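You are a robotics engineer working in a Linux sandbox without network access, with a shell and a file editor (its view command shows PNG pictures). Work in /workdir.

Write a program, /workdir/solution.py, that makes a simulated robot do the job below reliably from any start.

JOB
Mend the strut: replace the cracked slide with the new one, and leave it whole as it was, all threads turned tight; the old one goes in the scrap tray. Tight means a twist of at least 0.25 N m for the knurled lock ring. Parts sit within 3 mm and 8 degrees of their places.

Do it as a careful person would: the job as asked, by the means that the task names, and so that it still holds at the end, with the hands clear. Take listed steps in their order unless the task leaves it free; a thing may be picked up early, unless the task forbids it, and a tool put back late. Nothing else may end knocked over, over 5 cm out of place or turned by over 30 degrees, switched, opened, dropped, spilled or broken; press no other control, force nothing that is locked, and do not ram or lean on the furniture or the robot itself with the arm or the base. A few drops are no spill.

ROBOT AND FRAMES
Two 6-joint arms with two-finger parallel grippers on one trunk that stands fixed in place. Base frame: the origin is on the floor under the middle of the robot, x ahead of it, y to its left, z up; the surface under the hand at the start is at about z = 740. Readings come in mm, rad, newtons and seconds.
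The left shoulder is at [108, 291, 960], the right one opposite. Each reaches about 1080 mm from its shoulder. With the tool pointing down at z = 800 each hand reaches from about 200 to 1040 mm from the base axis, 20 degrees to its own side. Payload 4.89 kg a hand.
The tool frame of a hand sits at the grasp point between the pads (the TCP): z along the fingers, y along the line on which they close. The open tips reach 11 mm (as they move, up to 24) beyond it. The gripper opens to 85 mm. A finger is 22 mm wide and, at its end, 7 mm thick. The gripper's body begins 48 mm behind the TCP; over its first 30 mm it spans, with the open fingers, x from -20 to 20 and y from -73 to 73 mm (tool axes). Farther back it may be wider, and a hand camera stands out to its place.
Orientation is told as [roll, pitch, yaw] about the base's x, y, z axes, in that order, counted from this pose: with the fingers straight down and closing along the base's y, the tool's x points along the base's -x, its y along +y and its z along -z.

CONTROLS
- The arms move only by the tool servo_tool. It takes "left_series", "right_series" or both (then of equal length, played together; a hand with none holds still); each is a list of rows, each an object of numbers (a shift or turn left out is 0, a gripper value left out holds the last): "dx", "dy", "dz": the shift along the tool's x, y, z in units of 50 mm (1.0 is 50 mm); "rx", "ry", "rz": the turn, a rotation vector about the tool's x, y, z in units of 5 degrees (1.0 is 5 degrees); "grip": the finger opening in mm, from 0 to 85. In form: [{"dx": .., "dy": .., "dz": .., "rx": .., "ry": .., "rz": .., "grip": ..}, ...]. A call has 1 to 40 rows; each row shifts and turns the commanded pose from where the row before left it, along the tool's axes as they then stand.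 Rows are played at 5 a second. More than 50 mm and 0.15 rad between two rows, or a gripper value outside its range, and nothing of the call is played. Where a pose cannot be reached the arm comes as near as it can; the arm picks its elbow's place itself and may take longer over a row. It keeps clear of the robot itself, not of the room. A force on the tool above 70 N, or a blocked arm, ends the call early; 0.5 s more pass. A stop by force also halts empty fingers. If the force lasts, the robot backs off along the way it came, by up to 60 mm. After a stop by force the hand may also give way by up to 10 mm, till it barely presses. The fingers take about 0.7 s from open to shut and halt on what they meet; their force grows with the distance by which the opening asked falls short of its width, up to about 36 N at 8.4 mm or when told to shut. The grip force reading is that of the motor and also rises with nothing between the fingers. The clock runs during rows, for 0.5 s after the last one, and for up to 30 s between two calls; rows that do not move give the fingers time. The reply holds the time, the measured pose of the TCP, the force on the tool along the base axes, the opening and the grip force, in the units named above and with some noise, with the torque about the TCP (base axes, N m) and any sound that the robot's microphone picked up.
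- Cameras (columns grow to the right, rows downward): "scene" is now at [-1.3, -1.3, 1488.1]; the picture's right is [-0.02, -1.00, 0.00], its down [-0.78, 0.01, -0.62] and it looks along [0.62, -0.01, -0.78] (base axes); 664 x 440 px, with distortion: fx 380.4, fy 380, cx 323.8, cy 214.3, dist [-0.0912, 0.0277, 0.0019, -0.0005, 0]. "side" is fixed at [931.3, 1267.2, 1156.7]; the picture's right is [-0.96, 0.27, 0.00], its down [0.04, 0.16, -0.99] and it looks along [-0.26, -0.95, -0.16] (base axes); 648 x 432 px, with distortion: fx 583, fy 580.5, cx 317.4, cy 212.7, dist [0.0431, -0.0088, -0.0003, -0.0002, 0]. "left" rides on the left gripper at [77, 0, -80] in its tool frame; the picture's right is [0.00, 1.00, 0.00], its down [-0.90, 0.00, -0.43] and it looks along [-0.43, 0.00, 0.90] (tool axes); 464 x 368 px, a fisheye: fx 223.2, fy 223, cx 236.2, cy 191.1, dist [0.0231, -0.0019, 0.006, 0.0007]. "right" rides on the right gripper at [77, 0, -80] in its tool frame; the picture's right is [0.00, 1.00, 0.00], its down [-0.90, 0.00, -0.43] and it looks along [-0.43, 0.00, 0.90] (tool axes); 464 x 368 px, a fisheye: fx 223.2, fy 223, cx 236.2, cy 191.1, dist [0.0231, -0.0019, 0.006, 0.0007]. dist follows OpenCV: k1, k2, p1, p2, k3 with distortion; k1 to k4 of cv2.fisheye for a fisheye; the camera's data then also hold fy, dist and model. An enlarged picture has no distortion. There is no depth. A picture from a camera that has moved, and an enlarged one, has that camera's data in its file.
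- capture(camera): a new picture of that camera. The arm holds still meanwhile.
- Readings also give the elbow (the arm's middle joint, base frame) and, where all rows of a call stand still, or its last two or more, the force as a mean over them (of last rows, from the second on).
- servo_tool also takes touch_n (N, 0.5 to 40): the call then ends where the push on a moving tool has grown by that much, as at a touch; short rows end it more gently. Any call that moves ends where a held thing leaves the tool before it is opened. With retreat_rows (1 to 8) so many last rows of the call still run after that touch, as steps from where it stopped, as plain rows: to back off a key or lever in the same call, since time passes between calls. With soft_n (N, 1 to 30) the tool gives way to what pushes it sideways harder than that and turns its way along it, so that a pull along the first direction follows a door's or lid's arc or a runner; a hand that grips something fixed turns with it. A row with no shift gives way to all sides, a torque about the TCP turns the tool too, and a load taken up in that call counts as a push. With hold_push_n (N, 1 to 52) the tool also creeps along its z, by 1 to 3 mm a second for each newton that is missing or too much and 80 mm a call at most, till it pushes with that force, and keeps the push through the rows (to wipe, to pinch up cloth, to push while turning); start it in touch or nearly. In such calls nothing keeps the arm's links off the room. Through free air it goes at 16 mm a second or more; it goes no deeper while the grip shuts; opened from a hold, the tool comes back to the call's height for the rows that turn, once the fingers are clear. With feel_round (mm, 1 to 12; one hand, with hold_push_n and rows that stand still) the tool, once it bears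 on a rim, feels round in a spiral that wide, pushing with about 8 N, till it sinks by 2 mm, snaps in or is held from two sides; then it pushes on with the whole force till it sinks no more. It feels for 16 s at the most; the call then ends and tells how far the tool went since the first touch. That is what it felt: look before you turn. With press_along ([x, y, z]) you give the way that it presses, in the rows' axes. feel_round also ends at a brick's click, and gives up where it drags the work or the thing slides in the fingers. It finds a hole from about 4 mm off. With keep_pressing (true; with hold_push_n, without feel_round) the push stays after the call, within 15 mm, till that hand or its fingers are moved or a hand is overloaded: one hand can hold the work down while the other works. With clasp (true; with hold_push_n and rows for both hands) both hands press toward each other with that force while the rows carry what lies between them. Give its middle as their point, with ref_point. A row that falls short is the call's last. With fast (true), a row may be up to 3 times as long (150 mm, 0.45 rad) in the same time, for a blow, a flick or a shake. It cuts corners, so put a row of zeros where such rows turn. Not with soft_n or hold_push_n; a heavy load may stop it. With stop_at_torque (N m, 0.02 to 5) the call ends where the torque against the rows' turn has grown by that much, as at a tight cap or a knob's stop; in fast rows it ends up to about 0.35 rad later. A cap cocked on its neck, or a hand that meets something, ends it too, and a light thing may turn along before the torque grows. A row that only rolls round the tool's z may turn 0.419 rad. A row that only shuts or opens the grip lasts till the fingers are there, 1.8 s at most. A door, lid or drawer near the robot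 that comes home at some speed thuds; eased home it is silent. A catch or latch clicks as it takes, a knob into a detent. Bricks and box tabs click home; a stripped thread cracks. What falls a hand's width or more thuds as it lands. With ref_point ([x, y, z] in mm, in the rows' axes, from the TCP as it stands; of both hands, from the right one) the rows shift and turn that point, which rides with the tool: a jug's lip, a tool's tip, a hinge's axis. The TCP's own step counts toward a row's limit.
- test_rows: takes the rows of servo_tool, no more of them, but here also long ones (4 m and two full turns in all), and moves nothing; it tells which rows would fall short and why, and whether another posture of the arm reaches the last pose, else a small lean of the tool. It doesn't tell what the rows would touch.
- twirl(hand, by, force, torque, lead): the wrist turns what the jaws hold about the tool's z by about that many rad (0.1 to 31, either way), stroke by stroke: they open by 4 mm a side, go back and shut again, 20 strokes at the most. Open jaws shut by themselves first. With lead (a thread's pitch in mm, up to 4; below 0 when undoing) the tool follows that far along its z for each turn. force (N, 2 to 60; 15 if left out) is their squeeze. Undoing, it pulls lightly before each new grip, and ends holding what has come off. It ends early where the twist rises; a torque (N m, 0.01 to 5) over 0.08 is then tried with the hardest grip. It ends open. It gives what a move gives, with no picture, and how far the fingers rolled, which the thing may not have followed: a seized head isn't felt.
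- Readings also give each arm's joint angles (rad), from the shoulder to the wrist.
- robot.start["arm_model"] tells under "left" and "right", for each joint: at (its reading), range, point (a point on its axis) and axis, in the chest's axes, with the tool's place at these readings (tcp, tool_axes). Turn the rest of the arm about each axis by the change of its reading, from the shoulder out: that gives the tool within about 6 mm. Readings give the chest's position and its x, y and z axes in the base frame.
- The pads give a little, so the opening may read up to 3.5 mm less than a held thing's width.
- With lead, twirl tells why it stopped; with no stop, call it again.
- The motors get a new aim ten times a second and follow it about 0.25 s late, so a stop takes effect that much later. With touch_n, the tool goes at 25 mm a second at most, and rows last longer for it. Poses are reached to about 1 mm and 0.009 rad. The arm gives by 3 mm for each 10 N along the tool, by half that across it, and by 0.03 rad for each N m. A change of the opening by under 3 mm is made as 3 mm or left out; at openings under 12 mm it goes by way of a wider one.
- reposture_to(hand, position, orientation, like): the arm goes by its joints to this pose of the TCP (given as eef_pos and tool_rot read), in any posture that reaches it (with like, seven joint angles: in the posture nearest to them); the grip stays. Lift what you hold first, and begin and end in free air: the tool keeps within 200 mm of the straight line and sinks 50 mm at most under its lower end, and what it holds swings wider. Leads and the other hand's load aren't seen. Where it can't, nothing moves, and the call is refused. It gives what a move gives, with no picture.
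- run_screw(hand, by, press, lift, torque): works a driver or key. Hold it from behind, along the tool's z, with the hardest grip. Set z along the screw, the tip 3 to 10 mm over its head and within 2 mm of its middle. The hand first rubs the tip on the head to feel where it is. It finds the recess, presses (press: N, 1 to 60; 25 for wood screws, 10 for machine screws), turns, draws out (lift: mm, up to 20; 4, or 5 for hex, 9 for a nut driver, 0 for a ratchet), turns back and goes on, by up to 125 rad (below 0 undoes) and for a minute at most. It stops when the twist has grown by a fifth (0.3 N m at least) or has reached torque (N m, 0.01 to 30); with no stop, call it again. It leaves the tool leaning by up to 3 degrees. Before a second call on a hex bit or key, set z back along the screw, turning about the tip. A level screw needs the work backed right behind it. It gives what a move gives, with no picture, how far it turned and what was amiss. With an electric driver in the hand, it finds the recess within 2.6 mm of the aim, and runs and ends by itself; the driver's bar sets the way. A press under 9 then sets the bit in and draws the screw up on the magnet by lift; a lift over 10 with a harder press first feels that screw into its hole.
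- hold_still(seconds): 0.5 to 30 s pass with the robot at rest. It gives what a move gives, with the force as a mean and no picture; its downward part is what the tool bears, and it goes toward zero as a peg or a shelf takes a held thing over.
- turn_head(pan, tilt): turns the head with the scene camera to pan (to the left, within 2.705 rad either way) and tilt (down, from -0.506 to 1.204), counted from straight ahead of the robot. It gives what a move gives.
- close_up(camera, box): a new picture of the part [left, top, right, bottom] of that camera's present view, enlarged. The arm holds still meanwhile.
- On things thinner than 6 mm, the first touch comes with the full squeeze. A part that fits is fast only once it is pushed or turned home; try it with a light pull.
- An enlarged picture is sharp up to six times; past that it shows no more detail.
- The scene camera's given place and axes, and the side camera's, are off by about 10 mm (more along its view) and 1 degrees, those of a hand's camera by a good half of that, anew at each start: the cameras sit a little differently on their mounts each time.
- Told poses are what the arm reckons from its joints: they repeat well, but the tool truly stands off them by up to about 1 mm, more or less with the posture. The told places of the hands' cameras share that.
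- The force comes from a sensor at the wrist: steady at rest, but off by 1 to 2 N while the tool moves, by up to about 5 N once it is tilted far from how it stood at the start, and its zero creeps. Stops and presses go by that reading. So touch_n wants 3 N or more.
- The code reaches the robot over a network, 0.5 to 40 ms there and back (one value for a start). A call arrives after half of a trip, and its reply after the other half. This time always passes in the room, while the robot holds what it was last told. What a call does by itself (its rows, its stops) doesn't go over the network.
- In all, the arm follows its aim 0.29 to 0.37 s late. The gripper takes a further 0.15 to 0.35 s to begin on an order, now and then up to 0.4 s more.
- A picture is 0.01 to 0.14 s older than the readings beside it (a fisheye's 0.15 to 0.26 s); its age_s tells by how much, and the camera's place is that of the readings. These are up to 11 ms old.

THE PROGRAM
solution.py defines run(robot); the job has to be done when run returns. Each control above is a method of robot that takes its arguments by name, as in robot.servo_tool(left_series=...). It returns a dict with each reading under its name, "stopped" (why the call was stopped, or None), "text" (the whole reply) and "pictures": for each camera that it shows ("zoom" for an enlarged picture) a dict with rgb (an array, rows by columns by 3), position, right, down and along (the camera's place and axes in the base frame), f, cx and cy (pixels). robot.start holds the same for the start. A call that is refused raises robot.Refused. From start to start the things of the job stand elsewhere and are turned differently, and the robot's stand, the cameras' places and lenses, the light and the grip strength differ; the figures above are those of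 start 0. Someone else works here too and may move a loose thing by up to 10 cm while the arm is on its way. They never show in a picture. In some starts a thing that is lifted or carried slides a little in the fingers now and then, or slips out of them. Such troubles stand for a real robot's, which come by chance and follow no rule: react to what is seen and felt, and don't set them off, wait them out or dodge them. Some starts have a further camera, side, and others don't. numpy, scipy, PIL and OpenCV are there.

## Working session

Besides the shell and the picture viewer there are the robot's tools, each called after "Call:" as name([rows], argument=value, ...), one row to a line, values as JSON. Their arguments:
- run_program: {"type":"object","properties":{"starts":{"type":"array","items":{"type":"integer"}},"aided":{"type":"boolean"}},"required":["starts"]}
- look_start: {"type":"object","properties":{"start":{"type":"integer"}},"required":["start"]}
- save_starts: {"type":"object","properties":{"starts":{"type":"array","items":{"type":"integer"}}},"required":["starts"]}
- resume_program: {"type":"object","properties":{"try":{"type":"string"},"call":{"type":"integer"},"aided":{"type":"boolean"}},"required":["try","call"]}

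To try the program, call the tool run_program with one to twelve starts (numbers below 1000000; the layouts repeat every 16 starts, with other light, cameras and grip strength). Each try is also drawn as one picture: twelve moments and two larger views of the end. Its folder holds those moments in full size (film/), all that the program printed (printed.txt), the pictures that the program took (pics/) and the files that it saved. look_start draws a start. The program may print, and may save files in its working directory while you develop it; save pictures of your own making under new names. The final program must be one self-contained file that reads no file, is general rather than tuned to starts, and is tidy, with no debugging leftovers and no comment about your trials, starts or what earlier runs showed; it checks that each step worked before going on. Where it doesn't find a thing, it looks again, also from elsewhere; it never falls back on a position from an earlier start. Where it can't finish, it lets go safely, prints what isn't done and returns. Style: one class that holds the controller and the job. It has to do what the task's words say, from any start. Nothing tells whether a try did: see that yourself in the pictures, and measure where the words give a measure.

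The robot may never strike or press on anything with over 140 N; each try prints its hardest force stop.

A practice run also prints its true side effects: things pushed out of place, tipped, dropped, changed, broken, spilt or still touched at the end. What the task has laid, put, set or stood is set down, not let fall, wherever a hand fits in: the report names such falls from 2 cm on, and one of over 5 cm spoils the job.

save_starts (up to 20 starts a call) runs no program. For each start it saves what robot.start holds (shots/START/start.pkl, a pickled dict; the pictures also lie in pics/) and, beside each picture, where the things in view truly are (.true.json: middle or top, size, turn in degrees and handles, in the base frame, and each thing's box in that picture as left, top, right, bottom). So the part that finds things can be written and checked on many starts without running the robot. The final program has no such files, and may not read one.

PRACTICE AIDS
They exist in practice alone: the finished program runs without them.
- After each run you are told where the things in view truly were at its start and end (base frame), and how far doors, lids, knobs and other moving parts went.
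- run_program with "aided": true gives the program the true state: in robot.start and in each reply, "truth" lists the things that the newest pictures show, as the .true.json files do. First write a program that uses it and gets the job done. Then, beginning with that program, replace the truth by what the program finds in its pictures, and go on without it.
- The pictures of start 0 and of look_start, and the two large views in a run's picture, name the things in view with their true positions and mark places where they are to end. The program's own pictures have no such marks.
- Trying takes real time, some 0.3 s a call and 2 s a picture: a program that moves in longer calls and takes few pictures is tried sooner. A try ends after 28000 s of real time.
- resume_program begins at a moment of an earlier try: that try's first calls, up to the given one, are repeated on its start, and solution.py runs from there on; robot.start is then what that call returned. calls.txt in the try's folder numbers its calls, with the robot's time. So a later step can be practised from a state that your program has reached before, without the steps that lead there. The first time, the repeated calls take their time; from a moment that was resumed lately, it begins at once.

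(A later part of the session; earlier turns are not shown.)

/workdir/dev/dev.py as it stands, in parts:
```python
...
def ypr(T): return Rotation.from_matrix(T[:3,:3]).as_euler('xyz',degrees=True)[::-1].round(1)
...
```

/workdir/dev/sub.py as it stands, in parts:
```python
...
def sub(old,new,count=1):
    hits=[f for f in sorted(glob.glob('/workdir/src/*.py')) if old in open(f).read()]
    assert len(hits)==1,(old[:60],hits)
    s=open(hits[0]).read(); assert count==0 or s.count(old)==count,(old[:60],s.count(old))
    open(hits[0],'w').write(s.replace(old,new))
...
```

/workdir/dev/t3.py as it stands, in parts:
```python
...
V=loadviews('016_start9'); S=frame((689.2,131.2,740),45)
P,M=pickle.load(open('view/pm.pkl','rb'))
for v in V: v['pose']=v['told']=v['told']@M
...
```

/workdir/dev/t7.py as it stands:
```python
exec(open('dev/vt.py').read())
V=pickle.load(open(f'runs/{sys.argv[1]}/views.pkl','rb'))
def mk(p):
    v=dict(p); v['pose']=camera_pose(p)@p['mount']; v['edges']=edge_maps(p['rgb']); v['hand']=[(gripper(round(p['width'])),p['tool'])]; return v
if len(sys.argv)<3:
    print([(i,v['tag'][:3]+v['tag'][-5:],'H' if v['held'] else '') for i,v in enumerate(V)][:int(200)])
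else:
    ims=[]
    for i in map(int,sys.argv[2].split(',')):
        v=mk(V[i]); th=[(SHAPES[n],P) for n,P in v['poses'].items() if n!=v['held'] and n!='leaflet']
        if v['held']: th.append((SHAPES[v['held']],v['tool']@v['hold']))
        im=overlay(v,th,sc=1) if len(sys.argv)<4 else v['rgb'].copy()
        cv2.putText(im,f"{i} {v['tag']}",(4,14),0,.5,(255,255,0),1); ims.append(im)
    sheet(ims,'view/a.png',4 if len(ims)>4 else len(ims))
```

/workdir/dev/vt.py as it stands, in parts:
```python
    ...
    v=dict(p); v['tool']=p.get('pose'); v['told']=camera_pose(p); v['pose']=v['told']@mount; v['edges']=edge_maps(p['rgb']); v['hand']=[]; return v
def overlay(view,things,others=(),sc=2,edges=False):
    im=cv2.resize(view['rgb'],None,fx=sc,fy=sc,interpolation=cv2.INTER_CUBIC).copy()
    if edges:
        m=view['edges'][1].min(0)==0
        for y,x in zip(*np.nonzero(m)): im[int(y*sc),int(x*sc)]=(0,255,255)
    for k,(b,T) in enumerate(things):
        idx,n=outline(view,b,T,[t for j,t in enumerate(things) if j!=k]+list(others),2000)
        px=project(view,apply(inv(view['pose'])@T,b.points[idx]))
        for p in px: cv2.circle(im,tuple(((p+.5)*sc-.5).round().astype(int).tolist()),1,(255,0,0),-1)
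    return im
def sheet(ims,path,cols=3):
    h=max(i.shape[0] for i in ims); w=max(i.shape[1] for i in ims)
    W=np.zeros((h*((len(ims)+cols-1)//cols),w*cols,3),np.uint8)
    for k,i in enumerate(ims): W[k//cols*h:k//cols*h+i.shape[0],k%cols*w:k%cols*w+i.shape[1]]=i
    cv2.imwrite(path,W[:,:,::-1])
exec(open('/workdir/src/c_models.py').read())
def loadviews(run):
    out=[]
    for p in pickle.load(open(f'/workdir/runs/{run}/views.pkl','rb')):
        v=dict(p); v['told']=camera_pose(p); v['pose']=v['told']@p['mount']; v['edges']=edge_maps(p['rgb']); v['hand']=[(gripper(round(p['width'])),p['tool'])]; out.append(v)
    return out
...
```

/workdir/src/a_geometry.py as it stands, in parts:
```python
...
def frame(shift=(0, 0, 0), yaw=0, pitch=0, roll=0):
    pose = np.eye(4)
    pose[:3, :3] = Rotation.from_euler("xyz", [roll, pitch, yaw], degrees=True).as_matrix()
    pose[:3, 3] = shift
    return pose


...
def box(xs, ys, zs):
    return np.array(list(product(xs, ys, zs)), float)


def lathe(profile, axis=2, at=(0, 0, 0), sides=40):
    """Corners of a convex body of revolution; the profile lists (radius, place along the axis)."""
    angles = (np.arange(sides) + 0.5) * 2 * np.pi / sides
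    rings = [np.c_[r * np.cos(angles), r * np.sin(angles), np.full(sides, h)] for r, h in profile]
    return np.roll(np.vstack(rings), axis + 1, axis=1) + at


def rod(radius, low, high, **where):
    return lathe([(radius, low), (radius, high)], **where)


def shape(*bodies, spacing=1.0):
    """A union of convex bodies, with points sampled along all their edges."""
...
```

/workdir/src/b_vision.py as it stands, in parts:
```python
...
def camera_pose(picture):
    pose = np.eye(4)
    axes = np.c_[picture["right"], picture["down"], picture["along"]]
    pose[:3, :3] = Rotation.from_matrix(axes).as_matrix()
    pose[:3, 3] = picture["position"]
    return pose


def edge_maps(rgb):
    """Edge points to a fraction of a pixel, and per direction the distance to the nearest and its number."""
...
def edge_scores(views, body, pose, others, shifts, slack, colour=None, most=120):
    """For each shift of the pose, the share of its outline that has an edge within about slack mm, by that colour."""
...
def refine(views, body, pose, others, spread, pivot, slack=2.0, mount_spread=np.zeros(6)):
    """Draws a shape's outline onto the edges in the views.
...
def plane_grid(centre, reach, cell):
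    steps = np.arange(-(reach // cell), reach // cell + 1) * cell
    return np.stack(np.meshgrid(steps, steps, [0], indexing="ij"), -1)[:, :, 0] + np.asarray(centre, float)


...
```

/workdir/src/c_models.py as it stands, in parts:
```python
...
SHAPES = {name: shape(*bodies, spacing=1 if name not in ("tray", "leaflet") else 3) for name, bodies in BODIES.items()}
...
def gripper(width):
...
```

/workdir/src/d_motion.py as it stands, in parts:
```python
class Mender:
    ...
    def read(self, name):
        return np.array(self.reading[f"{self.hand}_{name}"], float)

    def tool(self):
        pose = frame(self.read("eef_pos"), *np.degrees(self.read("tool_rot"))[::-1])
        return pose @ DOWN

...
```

Call:
run_program(starts=[9,1,0,2], aided=true)

```text
start 9: the program crashed; ended at 673 s after 373 calls; force stops 0; side effects: leg brace is still touched; picture: runs/020_start9/film.png
truly, at the start (base frame, mm): new slide middle [886.0, 484.0, 755.0], turned 31.0 degrees; brace tube middle [777.0, 218.0, 808.0], turned -135.0 degrees; brace pin middle [703.0, 159.0, 808.0], turned -135.0 degrees; spacer sleeve middle [689.0, 131.0, 833.0], turned -135.0 degrees; strap collar middle [682.0, 124.0, 851.0], turned -135.0 degrees; knurled lock ring middle [689.0, 131.0, 866.0], turned -135.0 degrees; eye cap middle [689.0, 131.0, 907.0], turned -135.0 degrees; cracked slide middle [699.0, 140.0, 807.0], turned -135.0 degrees; scrap tray top [459.0, -78.0, 744.0], turned -132.0 degrees; scrap tray middle [459.0, -78.0, 755.0], turned -132.0 degrees; set screw box middle [679.0, -269.0, 762.0], turned -138.0 degrees; strut leaflet middle [900.0, 40.0, 873.0], turned -142.0 degrees
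truly, at the end (base frame, mm): new slide middle [698.0, 142.0, 807.0], turned -130.0 degrees; brace tube middle [711.0, 284.0, 790.0], turned 45.0 degrees; brace pin middle [598.0, 181.0, 747.0], turned -134.0 degrees; spacer sleeve middle [551.0, 135.0, 751.0], turned -135.0 degrees; strap collar middle [660.0, 316.0, 747.0], turned -135.0 degrees; knurled lock ring middle [610.0, 267.0, 748.0], turned 18.0 degrees; eye cap middle [532.0, 201.0, 767.0], turned -135.0 degrees; cracked slide middle [459.0, -77.0, 759.0], turned -135.0 degrees; scrap tray top [459.0, -78.0, 744.0], turned -132.0 degrees; strut leaflet middle [900.0, 40.0, 873.0], turned -142.0 degrees; scrap tray middle [459.0, -78.0, 755.0], turned -132.0 degrees
3  0.1 -0.2 -0.1  0.1] slid 0.54 [ 0.5  0.2  1.6 -0.5 -2.4 -0.2] moved 0.8
    fork 0.65 [-0.1  0.7 52.6] [1.4 0.1 0.1]
560.4   ease f3 short 8.1: p [ 98.5   4.6 111.7] [-0.6 15.1 -9.4] F [0.5 0.8 0.7] Mz -0.01 w 21.7 
    inhand tube kept 0.43 [ 0.   0.1  0.   0.1 -0.1 -0.1] slid 0.48 [ 0.4  0.   1.1 -0.2 -2.  -0.4] moved 0.6
    fork 0.61 [-0.2  0.8 52.6] [1.7 0.1 0.1]
576.2   ease f3 short 9.4: p [97.6  5.1 91.7] [-2.  15.2 -9.7] F [ 0.2 -0.2  0.2] Mz -0.06 w 21.7 
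    inhand tube kept 0.42 [-0.1 -0.   0.   0.2 -0.1 -0. ] slid 0.44 [ 0.2 -0.1  0.8 -0.1 -2.6 -0.4] moved 0.6
    fork 0.47 [ 0.3  0.7 52.5] [-0.5  0.1  0.1]
586.7   ease f3 short 6.8: p [ 98.8   1.5 110.4] [-2.7 15.4 -9.1] F [-0.3  1.  -0.2] Mz 0.02 w 21.7 
tube: the tube does not go into the fork
    inhand tube kept 0.36 [-0.2 -0.2 -0.1  0.2 -0.  -0.2] slid 0.43 [-0.  -0.4  1.1 -0.2 -1.  -0.3] moved 0.5
598.9   ease f3 short 3.8: p [97.3 91.1 31.6] [ 0.6 16.4  2.2] F [ 1.1 -0.3  1.9] Mz -0.01 w 21.7 
    loose tube 0.31 [30.  73.8 14.4] [ 1.1  0.3 14.9] err [ 0.4 -6.8  1. ] 0 tilt 53
tube: the tube has moved
    loose tube 0.27 [29.6 82.1 15.9] [ 5.3  0.9 57.9] err [-0.4  8.3  1.6] 4 tilt 53
    loose tube 0.31 [217.5  84.1  17.2] [-179.2    3.5    5.5] err [ 0.1  0.4 -1.5] 180 tilt 53
tube: the tube has moved
    loose tube 0.31 [217.6  83.1  13.8] [179.9   2.    7. ] err [ 0.   0.8 -2.4] 179 tilt 53
    inhand tube kept 0.08 [  0.3  -0.7   0.1 -10.2   0.1  -3.5] slid 0.14 [-21.   -0.7 -27.9  -7.7 -15.6  -5.2]tube: the tube is not seen where it should be in the hand
    inhand tube kept 0.04 [ 0.2  0.8  0.1 12.9 -0.   3. ] slid 0.31 [-17.1   0.6 -29.3  13.9  -2.8   3. ] moved 29.7
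tube: there is no place to set the tube down
tube: there is no place to set the tube down
cpu 39.532631450000004 t 672.8
Traceback (most recent call last):
  File "solution.py", line 1502, in run
    try: m.work()
         ~~~~~~^^
  File "solution.py", line 1432, in work
    self.persist(self.install, name)
    ~~~~~~~~~~~~^^^^^^^^^^^^^^^^^^^^
  File "solution.py", line 1489, in persist
    try: return super().persist(step,name)
                ~~~~~~~~~~~~~~~^^^^^^^^^^^
  File "solution.py", line 1421, in persist
    raise RuntimeError(trouble)
RuntimeError: there is no place to set the tube down

start 1: the program crashed; ended at 276 s after 142 calls; force stops 0; side effects: leg pin is still touched; picture: runs/020_start1/film.png
truly, at the start (base frame, mm): new slide middle [1014.0, -188.0, 755.0], turned -25.0 degrees; brace tube middle [804.0, -195.0, 808.0], turned -180.0 degrees; brace pin middle [710.0, -184.0, 808.0], turned -180.0 degrees; spacer sleeve middle [680.0, -195.0, 833.0], turned -180.0 degrees; strap collar middle [670.0, -195.0, 851.0], turned -180.0 degrees; knurled lock ring middle [680.0, -195.0, 866.0], turned -180.0 degrees; eye cap middle [680.0, -195.0, 907.0], turned -180.0 degrees; cracked slide middle [694.0, -195.0, 807.0], turned -180.0 degrees; scrap tray top [386.0, -190.0, 744.0], turned -164.0 degrees; set screw box middle [390.0, -470.0, 762.0], turned 177.0 degrees; strut leaflet middle [713.0, -395.0, 873.0], turned 171.0 degrees; scrap tray middle [386.0, -190.0, 755.0], turned -164.0 degrees
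truly, at the end (base frame, mm): new slide middle [1014.0, -188.0, 755.0], turned -25.0 degrees; brace tube middle [804.0, -194.0, 808.0], turned 179.0 degrees; brace pin middle [650.0, -94.0, 782.0], turned -179.0 degrees; spacer sleeve middle [589.0, -93.0, 751.0], turned -179.0 degrees; strap collar middle [790.0, -42.0, 747.0], turned -180.0 degrees; knurled lock ring middle [719.0, -41.0, 748.0], turned -109.0 degrees; eye cap middle [618.0, -35.0, 767.0], turned 180.0 degrees; cracked slide middle [694.0, -194.0, 807.0], turned -178.0 degrees; scrap tray top [386.0, -190.0, 744.0], turned -164.0 degrees; scrap tray middle [386.0, -190.0, 755.0], turned -164.0 degrees; strut leaflet middle [713.0, -395.0, 873.0], turned 171.0 degrees
e f3 short 4.7: p [-62.1 159.2  30.5] [-0.1 -0.1 -0.1] F [-0.9 -0.1  0.3] Mz -0.01 w 30.4 
== 99s remove ring
    post ring 0.60 [  0.1  -0.1 118.6] [-0.   0.1  0. ] err [-0.4  1.2  0.7] 0 tilt 0
156.7   ease f11 short 9.4: p [  0.7  -1.  151.6] [150.    0.1   0.1] F [ 4.2 -3.1 -1. ] Mz -0.05 w 37.6 
171.4   ease f11 short 1.6: p [  1.4  -1.4 159.3] [150.2   0.1   0.2] F [ 3.3 -5.6 -4.1] Mz -0.02 w 36.5 
    inhand ring kept 0.52 [-0.8  0.4 -0.3 -0.  -0.  -0. ] slid 0.55 [-1.6  0.5  0.5 -0.  -0.6 -0. ] moved 0.2
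187.6   ease f3 short 4.9: p [ 37.5 153.1  29.6] [ 0.2  0.3 -0. ] F [-0.2  0.2  0. ] Mz 0.0 w 36.5 
== 191s remove collar
    post collar 0.70 [ -0.5  -0.4 104.9] [0.  0.1 0. ] err [-1.3  0.9  1. ] 0 tilt 0
    inhand collar kept 0.66 [-0.1  0.4 -0.2  0.  -0.1 -0. ] slid 0.68 [-0.1  0.5 -0.2  0.  -0.7 -0.1] moved 0.1
216.7   ease f3 short 5.1: p [119.5 152.1  26.6] [0.2 0.1 0.1] F [-0.6  0.   0. ] Mz 0.0 w 30.4 
== 220s remove spacer
    post spacer 0.73 [-0.2  0.3 83.9] [-0.  0. -0.] err [-1.7  0.6  2. ] 0 tilt 1
    inhand spacer kept 0.53 [ 0.7  0.4  0.3 -0.  -0.  -0. ] slid 0.67 [-1.2  0.7  2.6 -0.1  1.5 -0. ] moved 0.4
246.9   ease f3 short 5.5: p [-91.2 100.5  37.6] [ 0.2 -0.2 -0. ] F [-0.3  0.2 -0.1] Mz 0.01 w 28.3 
== 250s remove pin
    loose pin 0.64 [30.2  0.2 67.9] [ 1.1 -0.8 -3.2] err [-0.5  1.3  0.5] 0 tilt 94
    inhand pin kept 0.45 [-0.2 -0.3 -0.  -0.  -0.  -0.1] slid 0.62 [-19.4  -0.5   7.   -0.   25.6  -0. ] moved 4.5
pin: there is no place to set the pin down
pin: there is no place to set the pin down
pin: there is no place to set the pin down
pin: there is no place to set the pin down
pin: there is no place to set the pin down
pin: there is no place to set the pin down
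pin: there is no place to set the pin down
cpu 15.006788859999999 t 275.8
Traceback (most recent call last):
  File "solution.py", line 1502, in run
    try: m.work()
         ~~~~~~^^
  File "solution.py", line 1429, in work
    self.persist(self.remove, name)
    ~~~~~~~~~~~~^^^^^^^^^^^^^^^^^^^
  File "solution.py", line 1489, in persist
    try: return super().persist(step,name)
                ~~~~~~~~~~~~~~~^^^^^^^^^^^
  File "solution.py", line 1421, in persist
    raise RuntimeError(trouble)
RuntimeError: there is no place to set the pin down

start 0: the program crashed; ended at 94 s after 51 calls; force stops 0; side effects: none; picture: runs/020_start0/film.png
truly, at the start (base frame, mm): new slide middle [885.0, 205.0, 755.0], turned 53.0 degrees; brace tube middle [777.0, 218.0, 808.0], turned -135.0 degrees; brace pin middle [703.0, 159.0, 808.0], turned -135.0 degrees; spacer sleeve middle [689.0, 131.0, 833.0], turned -135.0 degrees; strap collar middle [682.0, 124.0, 851.0], turned -135.0 degrees; knurled lock ring middle [689.0, 131.0, 866.0], turned -135.0 degrees; eye cap middle [689.0, 131.0, 907.0], turned -135.0 degrees; cracked slide middle [699.0, 140.0, 807.0], turned -135.0 degrees; scrap tray top [458.0, -53.0, 744.0], turned -129.0 degrees; scrap tray middle [458.0, -53.0, 755.0], turned -129.0 degrees; set screw box middle [679.0, -269.0, 762.0], turned -138.0 degrees; strut leaflet middle [857.0, -22.0, 873.0], turned -133.0 degrees
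truly, at the end (base frame, mm): new slide middle [885.0, 205.0, 755.0], turned 53.0 degrees; brace tube middle [777.0, 218.0, 808.0], turned -135.0 degrees; brace pin middle [703.0, 159.0, 808.0], turned -135.0 degrees; spacer sleeve middle [689.0, 131.0, 833.0], turned -135.0 degrees; strap collar middle [682.0, 124.0, 851.0], turned -135.0 degrees; knurled lock ring middle [689.0, 131.0, 866.0], turned -135.0 degrees; eye cap middle [689.0, 131.0, 907.0], turned -135.0 degrees; cracked slide middle [699.0, 140.0, 807.0], turned -135.0 degrees; scrap tray top [458.0, -53.0, 744.0], turned -129.0 degrees; strut leaflet middle [857.0, -22.0, 873.0], turned -133.0 degrees; seam tape roll middle [1195.0, 262.0, 746.0], turned 135.0 degrees
    loose new slide 0.70 [204.3 -83.8   1.2] [-172.     0.2    0.3] err [-0.8 -0.3  1.3] -0 tilt 0
== 60s remove cap
cap: there is no free way
cap: there is no free way
74.4   play fell short: p [ 198.5 -110.5  262.5] [-90.2  -0.3   0.1] F [ 0.1  0.1 -0.4] Mz 0.01 w 58.5 
cap: there is no free way
79.0   play fell short: p [ 197.4 -109.1  270.2] [-90.2  -0.5   0.2] F [-0.1  0.3  0. ] Mz -0.01 w 58.5 
cap: there is no free way
83.5   play fell short: p [ 197.1 -107.6  276.2] [-90.2  -0.6   0.3] F [ 0.2 -0.1 -0.4] Mz -0.01 w 58.5 
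cap: there is no free way
88.5   play fell short: p [ 195.7 -106.2  287.6] [-90.2  -1.    0.7] F [ 0.1  0.4 -0.2] Mz 0.01 w 58.5 
cap: there is no free way
93.0   play fell short: p [ 195.7 -104.3  292.8] [-90.2  -1.1   0.7] F [-0.1 -0.1 -0.2] Mz 0.0 w 58.5 
cap: there is no free way
cpu 7.280323019 t 94.3
Traceback (most recent call last):
  File "solution.py", line 1502, in run
    try: m.work()
         ~~~~~~^^
  File "solution.py", line 1429, in work
    self.persist(self.remove, name)
    ~~~~~~~~~~~~^^^^^^^^^^^^^^^^^^^
  File "solution.py", line 1489, in persist
    try: return super().persist(step,name)
                ~~~~~~~~~~~~~~~^^^^^^^^^^^
  File "solution.py", line 1421, in persist
    raise RuntimeError(trouble)
RuntimeError: there is no free way

start 2: the program crashed; ended at 272 s after 139 calls; force stops 0; side effects: leg pin is still touched; picture: runs/020_start2/film.png
truly, at the start (base frame, mm): new slide middle [875.0, -104.0, 755.0], turned -95.0 degrees; brace tube middle [854.0, -245.0, 808.0], turned -180.0 degrees; brace pin middle [760.0, -234.0, 808.0], turned -180.0 degrees; spacer sleeve middle [730.0, -245.0, 833.0], turned -180.0 degrees; strap collar middle [720.0, -245.0, 851.0], turned -180.0 degrees; knurled lock ring middle [730.0, -245.0, 866.0], turned -180.0 degrees; eye cap middle [730.0, -245.0, 907.0], turned -180.0 degrees; cracked slide middle [744.0, -245.0, 807.0], turned -180.0 degrees; scrap tray top [428.0, -293.0, 744.0], turned -144.0 degrees; strut leaflet middle [758.0, -428.0, 873.0], turned -179.0 degrees; set screw box middle [440.0, -520.0, 762.0], turned 177.0 degrees
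truly, at the end (base frame, mm): new slide middle [875.0, -104.0, 755.0], turned -95.0 degrees; brace tube middle [855.0, -244.0, 808.0], turned 180.0 degrees; brace pin middle [702.0, -145.0, 783.0], turned 180.0 degrees; spacer sleeve middle [639.0, -144.0, 751.0], turned -180.0 degrees; strap collar middle [802.0, -52.0, 747.0], turned -180.0 degrees; knurled lock ring middle [772.0, -91.0, 748.0], turned -144.0 degrees; eye cap middle [668.0, -85.0, 767.0], turned 179.0 degrees; cracked slide middle [744.0, -245.0, 807.0], turned -180.0 degrees; scrap tray top [428.0, -293.0, 744.0], turned -144.0 degrees; strut leaflet middle [758.0, -428.0, 873.0], turned -179.0 degrees; scrap tray middle [428.0, -293.0, 755.0], turned -144.0 degrees
kept 0.47 [-0.2  0.1  0.1 -0.  -0.   0.3] slid 0.52 [-1.8  0.2  2.3  0.   1.   0.4] moved 0.5
84.8   ease f3 short 4.3: p [-62.5 159.2  30.3] [0.3 0.1 0.1] F [-0.7 -0.5  0.7] Mz 0.01 w 30.4 
== 88s remove ring
    post ring 0.58 [  0.1  -0.2 118.4] [-0.   0.1 -0. ] err [ 2.2  0.7 -0.7] -0 tilt 0
148.4   ease f11 short 9.8: p [ -0.7  -1.3 151.1] [144.5  -0.2   0.2] F [-5.9 -2.9 -0.1] Mz -0.05 w 36.0 
    inhand ring kept 0.13 [ 0.6 -0.3  0.3  0.   0.   0. ] slid 0.69 [-4.5  0.3  0.   0.  -0.3  0. ] moved 3.8
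180.6   ease f3 short 4.0: p [ 36.5 152.8  29.2] [ 0.2  0.5 -0.1] F [-0.2 -0.5  0.8] Mz 0.01 w 36.0 
== 184s remove collar
    post collar 0.56 [ -0.3  -0.3 104.5] [-0.   0.1 -0. ] err [ 1.6  0.6 -0.6] -0 tilt 0
    inhand collar kept 0.62 [ 0.2  0.4 -0.1 -0.  -0.1 -0. ] slid 0.63 [-0.2  0.5  0.2 -0.  -1.  -0.1] moved 0.1
211.8   ease f3 short 4.1: p [ 80.4 191.9  25.4] [-0.   0.1  0.1] F [-1.  -0.3  0.5] Mz 0.0 w 30.4 
== 215s remove spacer
    post spacer 0.51 [ 0.2 -0.2 83.3] [-0.   0.1 -0. ] err [1.4 0.8 0.2] -0 tilt 1
    inhand spacer kept 0.46 [ 0.4  0.2  0.3  0.   0.  -0. ] slid 0.54 [-0.7  0.3  1.3  0.   1.4 -0. ] moved 0.3
242.5   ease f3 short 5.0: p [-92.  100.1  37.4] [-0.  -0.1  0.1] F [-1.5 -0.1  0.6] Mz -0.01 w 28.4 
== 246s remove pin
    loose pin 0.60 [30.  -0.1 67.7] [ 0.7 -0.9 -3.4] err [ 2.2  0.5 -0.9] -0 tilt 94
    inhand pin kept 0.38 [-0.5  0.9 -0.2 -0.  -0.  -0.2] slid 0.48 [-18.7   0.9   7.9  -0.1  17.3  -0.1] moved 3.1
pin: there is no place to set the pin down
pin: there is no place to set the pin down
pin: there is no place to set the pin down
pin: there is no place to set the pin down
pin: there is no place to set the pin down
pin: there is no place to set the pin down
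pin: there is no place to set the pin down
cpu 14.504814994 t 272.1
Traceback (most recent call last):
  File "solution.py", line 1502, in run
    try: m.work()
         ~~~~~~^^
  File "solution.py", line 1429, in work
    self.persist(self.remove, name)
    ~~~~~~~~~~~~^^^^^^^^^^^^^^^^^^^
  File "solution.py", line 1489, in persist
    try: return super().persist(step,name)
                ~~~~~~~~~~~~~~~^^^^^^^^^^^
  File "solution.py", line 1421, in persist
    raise RuntimeError(trouble)
RuntimeError: there is no place to set the pin down
```

```bash
cd /workdir; sed -n '/install new slide/,/does not go into/p' runs/020_start9/printed.txt | cut -c1-150; python3 - <<'E'
import pickle
V=pickle.load(open('/workdir/runs/020_start9/views.pkl','rb'))
print([(i,v['tag'][-5:],'H' if v['held'] else '') for i,v in enumerate(V)][38:])
E
python3 dev/t7.py 020_start9 43,45,46,47,48,49,54,55
```

```text
== 349s install new slide
    loose new slide 0.78 [401.5 106.9   0.7] [166.    0.1  -0.2] err [-0.6  0.2  1.1] -0 tilt 0
    inhand new slide kept 0.80 [ 1.1  0.4  0.2  0.  -0.1  0.4] slid 0.83 [ 1.2  0.4  0.3  0.  -0.2  0.3] moved 0.1
387.2   ease f3 short 8.4: p [39.9  0.1 86.8] [ 0.4 24.9 -0.1] F [ 0.8 -3.1  0.9] Mz 0.23 w 19.2 
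391.8   ease f5 short 5.2: p [40.4 -1.2 83.6] [ 0.5 25.5  0.3] F [-0.4  1.3  2. ] Mz 0.06 w 19.2 
    post new slide 0.72 [ 0.4 -0.3 52.5] [-0.4  0.1  0.1] err [0.8 0.6 0.5] -0 tilt 0
== 397s install tube
    loose tube 0.34 [30.1 88.  13.7] [ 0.1 -0.2 14.3] err [ 0.5 -5.6  1. ] 0 tilt 4
    inhand tube kept 0.49 [  0.6  -0.5   0.2 -12.   -0.   -3.1] slid 0.49 [  0.5  -0.5   0.9 -12.    0.2  -3.1] moved 0.2
    fork 0.65 [ 0.2 -0.2 52.6] [-0.1  0.1  0.1]
427.1   ease f3 short 8.9: p [97.5  7.7 89.8] [ -6.4  13.2 -24.9] F [-0.1  0.8  2.2] Mz -0.05 w 22.0 
    inhand tube kept 0.45 [-0.2  0.3 -0.   1.7 -0.   1.3] slid 0.55 [ 0.1  0.1  0.3  0.2 -3.8  0.6] moved 0.6
    fork 0.52 [ 0.3 -0.1 52.6] [-0.8  0.1  0.1]
437.1   ease f3 short 7.9: p [ 98.7   5.7 110.5] [ -5.8  14.8 -22.9] F [-0.4  0.9  0.1] Mz 0.03 w 21.7 
    inhand tube kept 0.44 [-0.1 -0.1 -0.  -0.6 -0.1 -0.4] slid 0.52 [ 0.2 -0.3  0.5 -1.6 -2.9 -0.9] moved 0.5
    fork 0.5 [ 0.4  0.  52.6] [-0.9  0.1  0.1]
446.0   ease f3 short 7.1: p [ 98.5   5.5 109.6] [ -6.2  14.2 -23.7] F [-0.1  0.5  0.9] Mz -0.01 w 21.7 
    inhand tube kept 0.44 [ 0.3 -0.2 -0.  -0.3 -0.  -0.3] slid 0.50 [ 0.9 -0.3 -0.1 -1.2 -3.2 -0.8] moved 0.5
    fork 0.52 [ 0.1 -0.1 52.6] [-0.9  0.1  0.1]
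455.0   ease f3 short 7.1: p [ 97.6   4.8 109.4] [ -6.6  14.2 -24. ] F [1.1 0.4 1.5] Mz -0.03 w 21.7 
    inhand tube kept 0.42 [-0.2  0.1 -0.  -0.4 -0.  -0. ] slid 0.48 [-0.1 -0.   0.9 -1.  -2.3 -0.4] moved 0.5
    fork 0.54 [ 0.1  0.1 52.6] [-0.8  0.1  0.1]
470.3   ease f3 short 8.0: p [97.3  8.  89. ] [ -6.   13.8 -24.5] F [-0.8 -1.7  0.4] Mz -0.2 w 21.7 
    inhand tube kept 0.42 [ 0.1 -0.3 -0.   0.3 -0.  -0.1] slid 0.49 [ 0.6 -0.5  0.1 -0.5 -3.  -0.3] moved 0.5
    fork 0.54 [ 0.4  0.1 52.6] [1.2 0.1 0.1]
480.8   ease f3 short 6.6: p [ 98.4   8.5 108.8] [ -4.6  14.1 -24.1] F [ 0.1  1.1 -0.3] Mz 0.01 w 21.7 
tube: the tube does not go into the fork
[(38, 'slide', ''), (39, 'slide', ''), (40, 'slide', 'H'), (41, 'slide', ''), (42, 'slide', ''), (43, ' tube', ''), (44, ' tube', ''), (45, ' tube', 'H'), (46, ' tube', 'H'), (47, ' tube', 'H'), (48, ' tube', 'H'), (49, ' tube', 'H'), (50, ' tube', 'H'), (51, ' tube', 'H'), (52, ' tube', ''), (53, ' tube', ''), (54, ' tube', 'H'), (55, ' tube', 'H'), (56, ' tube', 'H'), (57, ' tube', 'H'), (58, ' tube', 'H'), (59, ' tube', 'H'), (60, ' tube', 'H'), (61, ' tube', ''), (62, ' tube', ''), (63, ' tube', ''), (64, ' tube', ''), (65, ' tube', ''), (66, ' tube', ''), (67, ' tube', ''), (68, ' tube', ''), (69, ' tube', ''), (70, ' tube', ''), (71, ' tube', 'H'), (72, ' tube', 'H')]
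```

View /workdir/view/a.png

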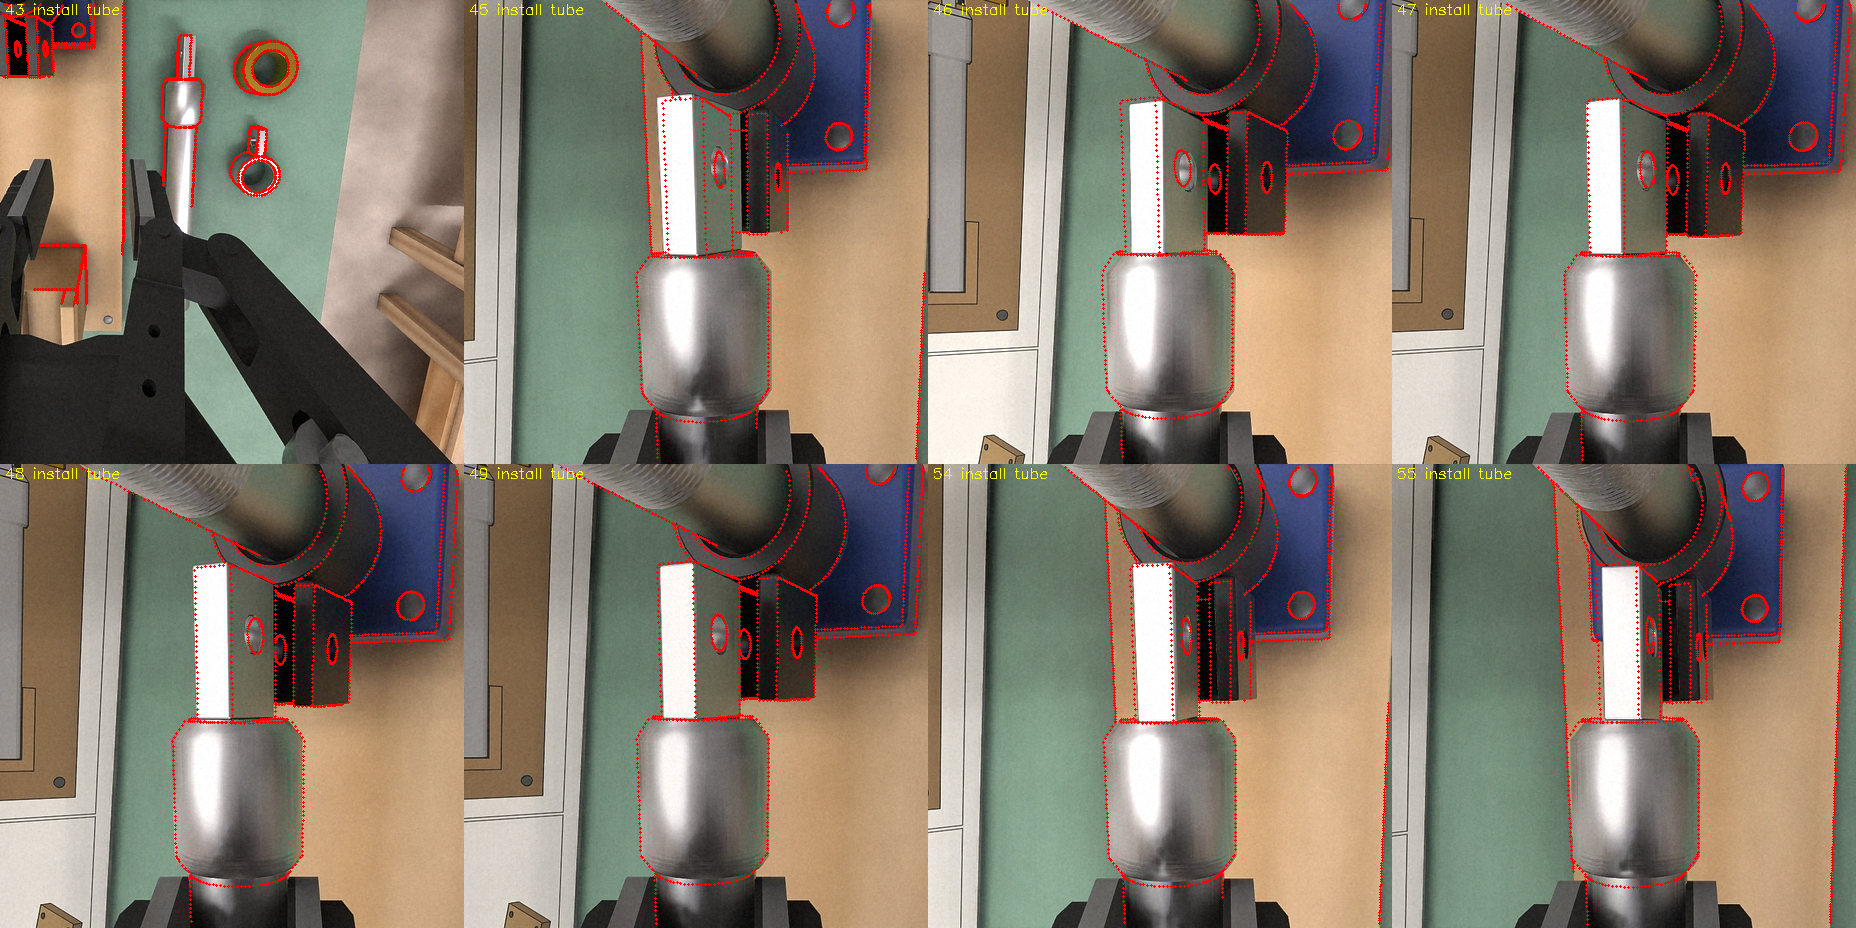

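```bash
cd /workdir; cat > dev/off.py <<'E'
import sys,glob,pickle,json
exec(''.join(open(f).read() for f in sorted(glob.glob('/workdir/src/*.py')))+open('/workdir/dev/dev.py').read())
src=open('/workdir/dev/vt.py').read(); exec(src[src.index('def overlay'):src.index("exec(open('/workdir/src/c_models")])
class Off(Dev):
    def __init__(s,run):
        s.V=pickle.load(open(f'/workdir/runs/{run}/views.pkl','rb')); s.views=[]
    def load(s,*idx):
        vs=[]
        for i in idx:
            p=s.V[i]; v=dict(p); v['pose']=camera_pose(p)@p['mount']; v['edges']=edge_maps(p['rgb']); v['hand']=[(gripper(round(p['width'])),p['tool'])]; vs.append(v)
        s.poses=dict(p['poses']); s.strut=p['strut']; s.held=p['held']; s.hold=p['hold'].copy(); s.T=p['truth']; s.tool=lambda:p['tool']; s.width=lambda:p['width']; s.zoom=lambda *a:vs[-1]
        s.mount=p['mount']
        return vs
    def find(s,tag,held=None): return [i for i,v in enumerate(s.V) if tag in v['tag'] and (held is None or bool(v['held'])==held)]
    def draw(s,v,sc=1,box=None,edges=False):
        th=[(SHAPES[n],P) for n,P in s.poses.items() if n!=s.held and n!='leaflet']
        if s.held: th.append((SHAPES[s.held],s.tool()@s.hold))
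        im=overlay(v,th,sc=sc,edges=edges)
        return im if box is None else im[int(box[1]*sc):int(box[3]*sc),int(box[0]*sc):int(box[2]*sc)]
E
cat > dev/t8.py <<'E'
exec(open('dev/off.py').read())
ims=[]
for run in ('020_start9','020_start1','020_start2'):
    m=Off(run); i=m.find('pin',True)[0]; v,=m.load(i)
    ims.append(m.draw(v,2.5,(130,70,350,370))); 
    r=cv2.resize(np.clip(255*(v['rgb']/255.)**0.6,0,255).astype(np.uint8),None,fx=2.5,fy=2.5,interpolation=cv2.INTER_CUBIC)
    for y,x in zip(*np.nonzero(v['edges'][1].min(0)==0)): r[int(y*2.5)+1,int(x*2.5)+1]=(0,255,255)
    ims.append(r[175:925,325:875])
sheet([ims[0],ims[1],ims[3],ims[5]],'view/a.png',4)
E
python3 dev/t8.py
```

```text
(no output)
```

View /workdir/view/a.png

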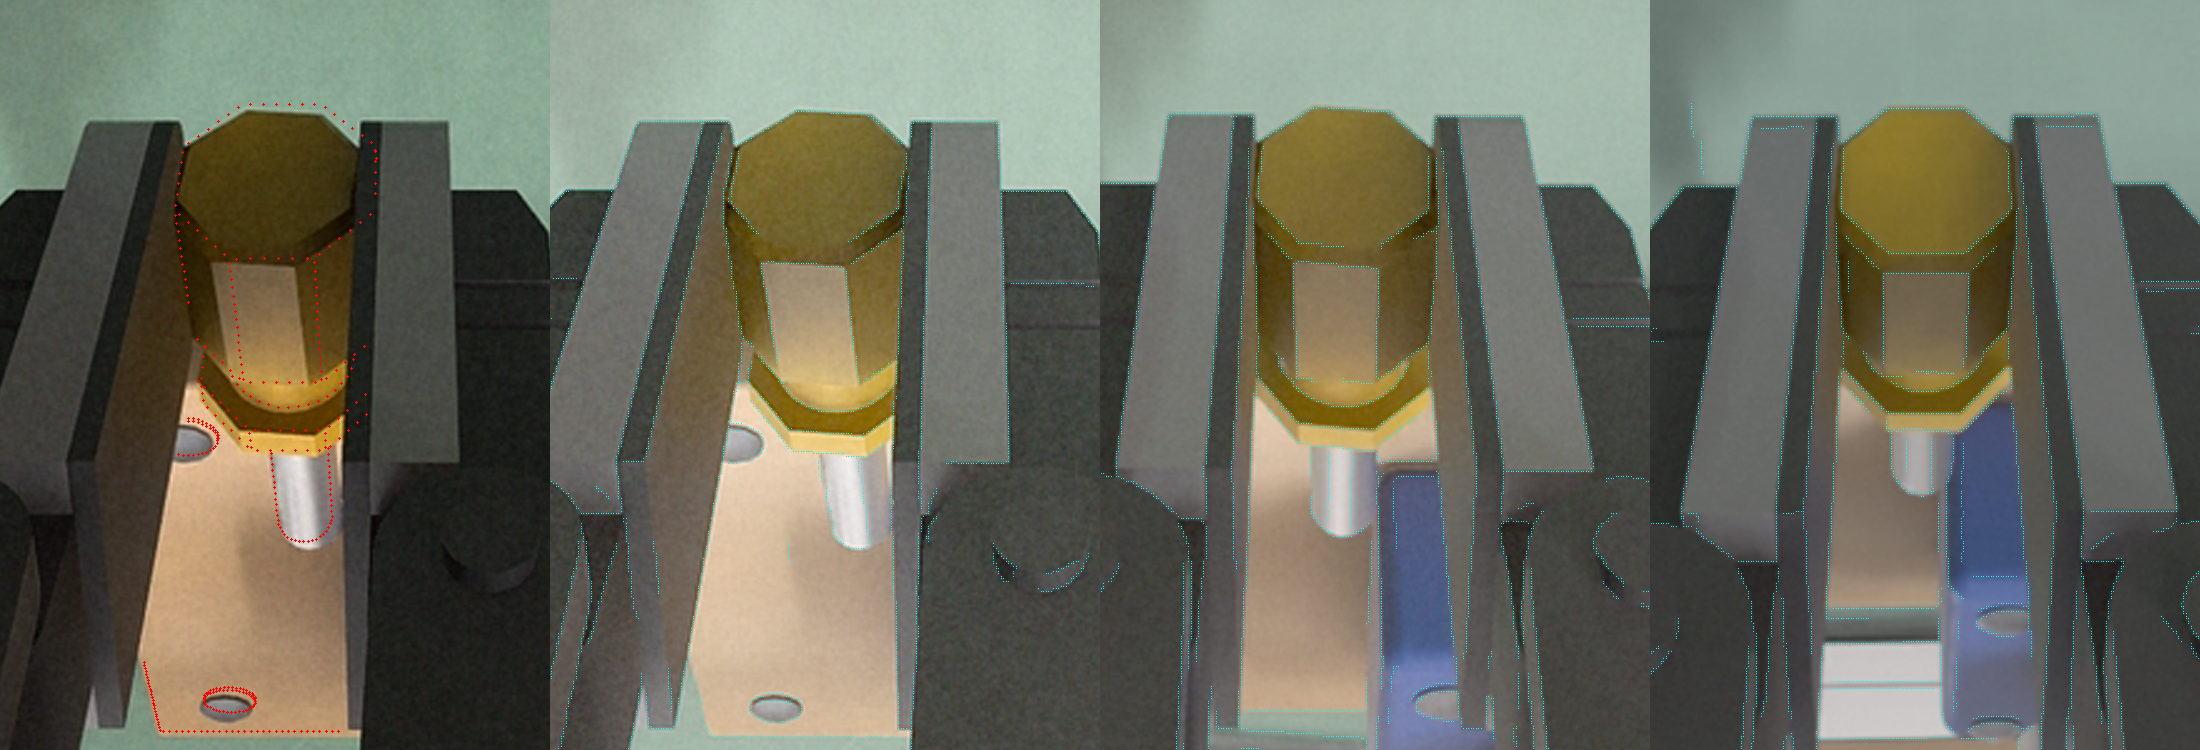

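```bash
cd /workdir; cat > dev/t9.py <<'E'
exec(open('dev/off.py').read())
V=pickle.load(open('runs/016_start9/views.pkl','rb')); S,M=pickle.load(open('view/pm.pkl','rb'))
def mk(p): return dict(p,pose=camera_pose(p)@M,edges=edge_maps(p['rgb']),hand=[],gain=np.ones(3))
def fitdims(vs,make,x0,pose,steps,spread,rounds=3):
    x=np.array(x0,float); Z=np.zeros((1,3))
    def ev(x,pose):
        b=shape(*make(*x)); p,_=refine(vs,b,pose,[],spread,pose,1.0); return edge_scores(vs,b,p,[],Z,0.15,None,400)[0],p
    best,pose=ev(x,pose)
    for r in range(rounds):
        for k in range(len(x)):
            for d in (steps[k],-steps[k]):
                while True:
                    y=x.copy(); y[k]+=d/2**r; s,p=ev(y,pose)
                    if s>best+1e-3: best,x,pose=s,y,p
                    else: break
    print(round(best,3),x.round(2)); return shape(*make(*x)),pose
vs=[mk(p) for p in V if p['tag']=='pin']
def pin(rs,tip,ch,rf,f1,rn,n1,end,c2): return [lathe([(rs-ch,tip),(rs,tip+1.5*ch),(rs,10)],axis=1),rod(rf,10,f1,axis=1,sides=8),rod(rn,f1,n1,axis=1),lathe([(rf,n1),(rf,end-c2),(rf-c2,end)],axis=1,sides=8)]
P=S@frame((-100,92,7.5)); b=SHAPES['pin']; sh=plane_grid((0,0,0),20,1).reshape(-1,3)
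sc=[(edge_scores(vs,b,P@frame(yaw=y),[],sh,1),y) for y in range(-10,11,3)]; s,y=max(sc,key=lambda a:a[0].max()); P=frame(sh[s.argmax()])@P@frame(yaw=y)
b,P=fitdims(vs,pin,[2.9,-15,.8,8.1,13.1,5.4,20,36,1],P,[.2,.5,.3,.2,.3,.3,.3,.4,.3],[2,2,2,.03,.03,.05])
print(ypr(inv(S)@P),(inv(S)@P)[:3,3])
ims=[overlay(v,[(b,P)],sc=1.5) for v in vs[:3]]
sheet(ims,'view/a.png',3)
E
time python3 dev/t9.py
```

```text
0.72 [  3.   -15.25   0.8    8.1   13.1    5.55  20.08  36.2    1.08]
[0.5 0.1 0.3] [-99.5   82.77   8.11]
real	0m4.912s
user	0m4.956s
sys	0m0.164s
```

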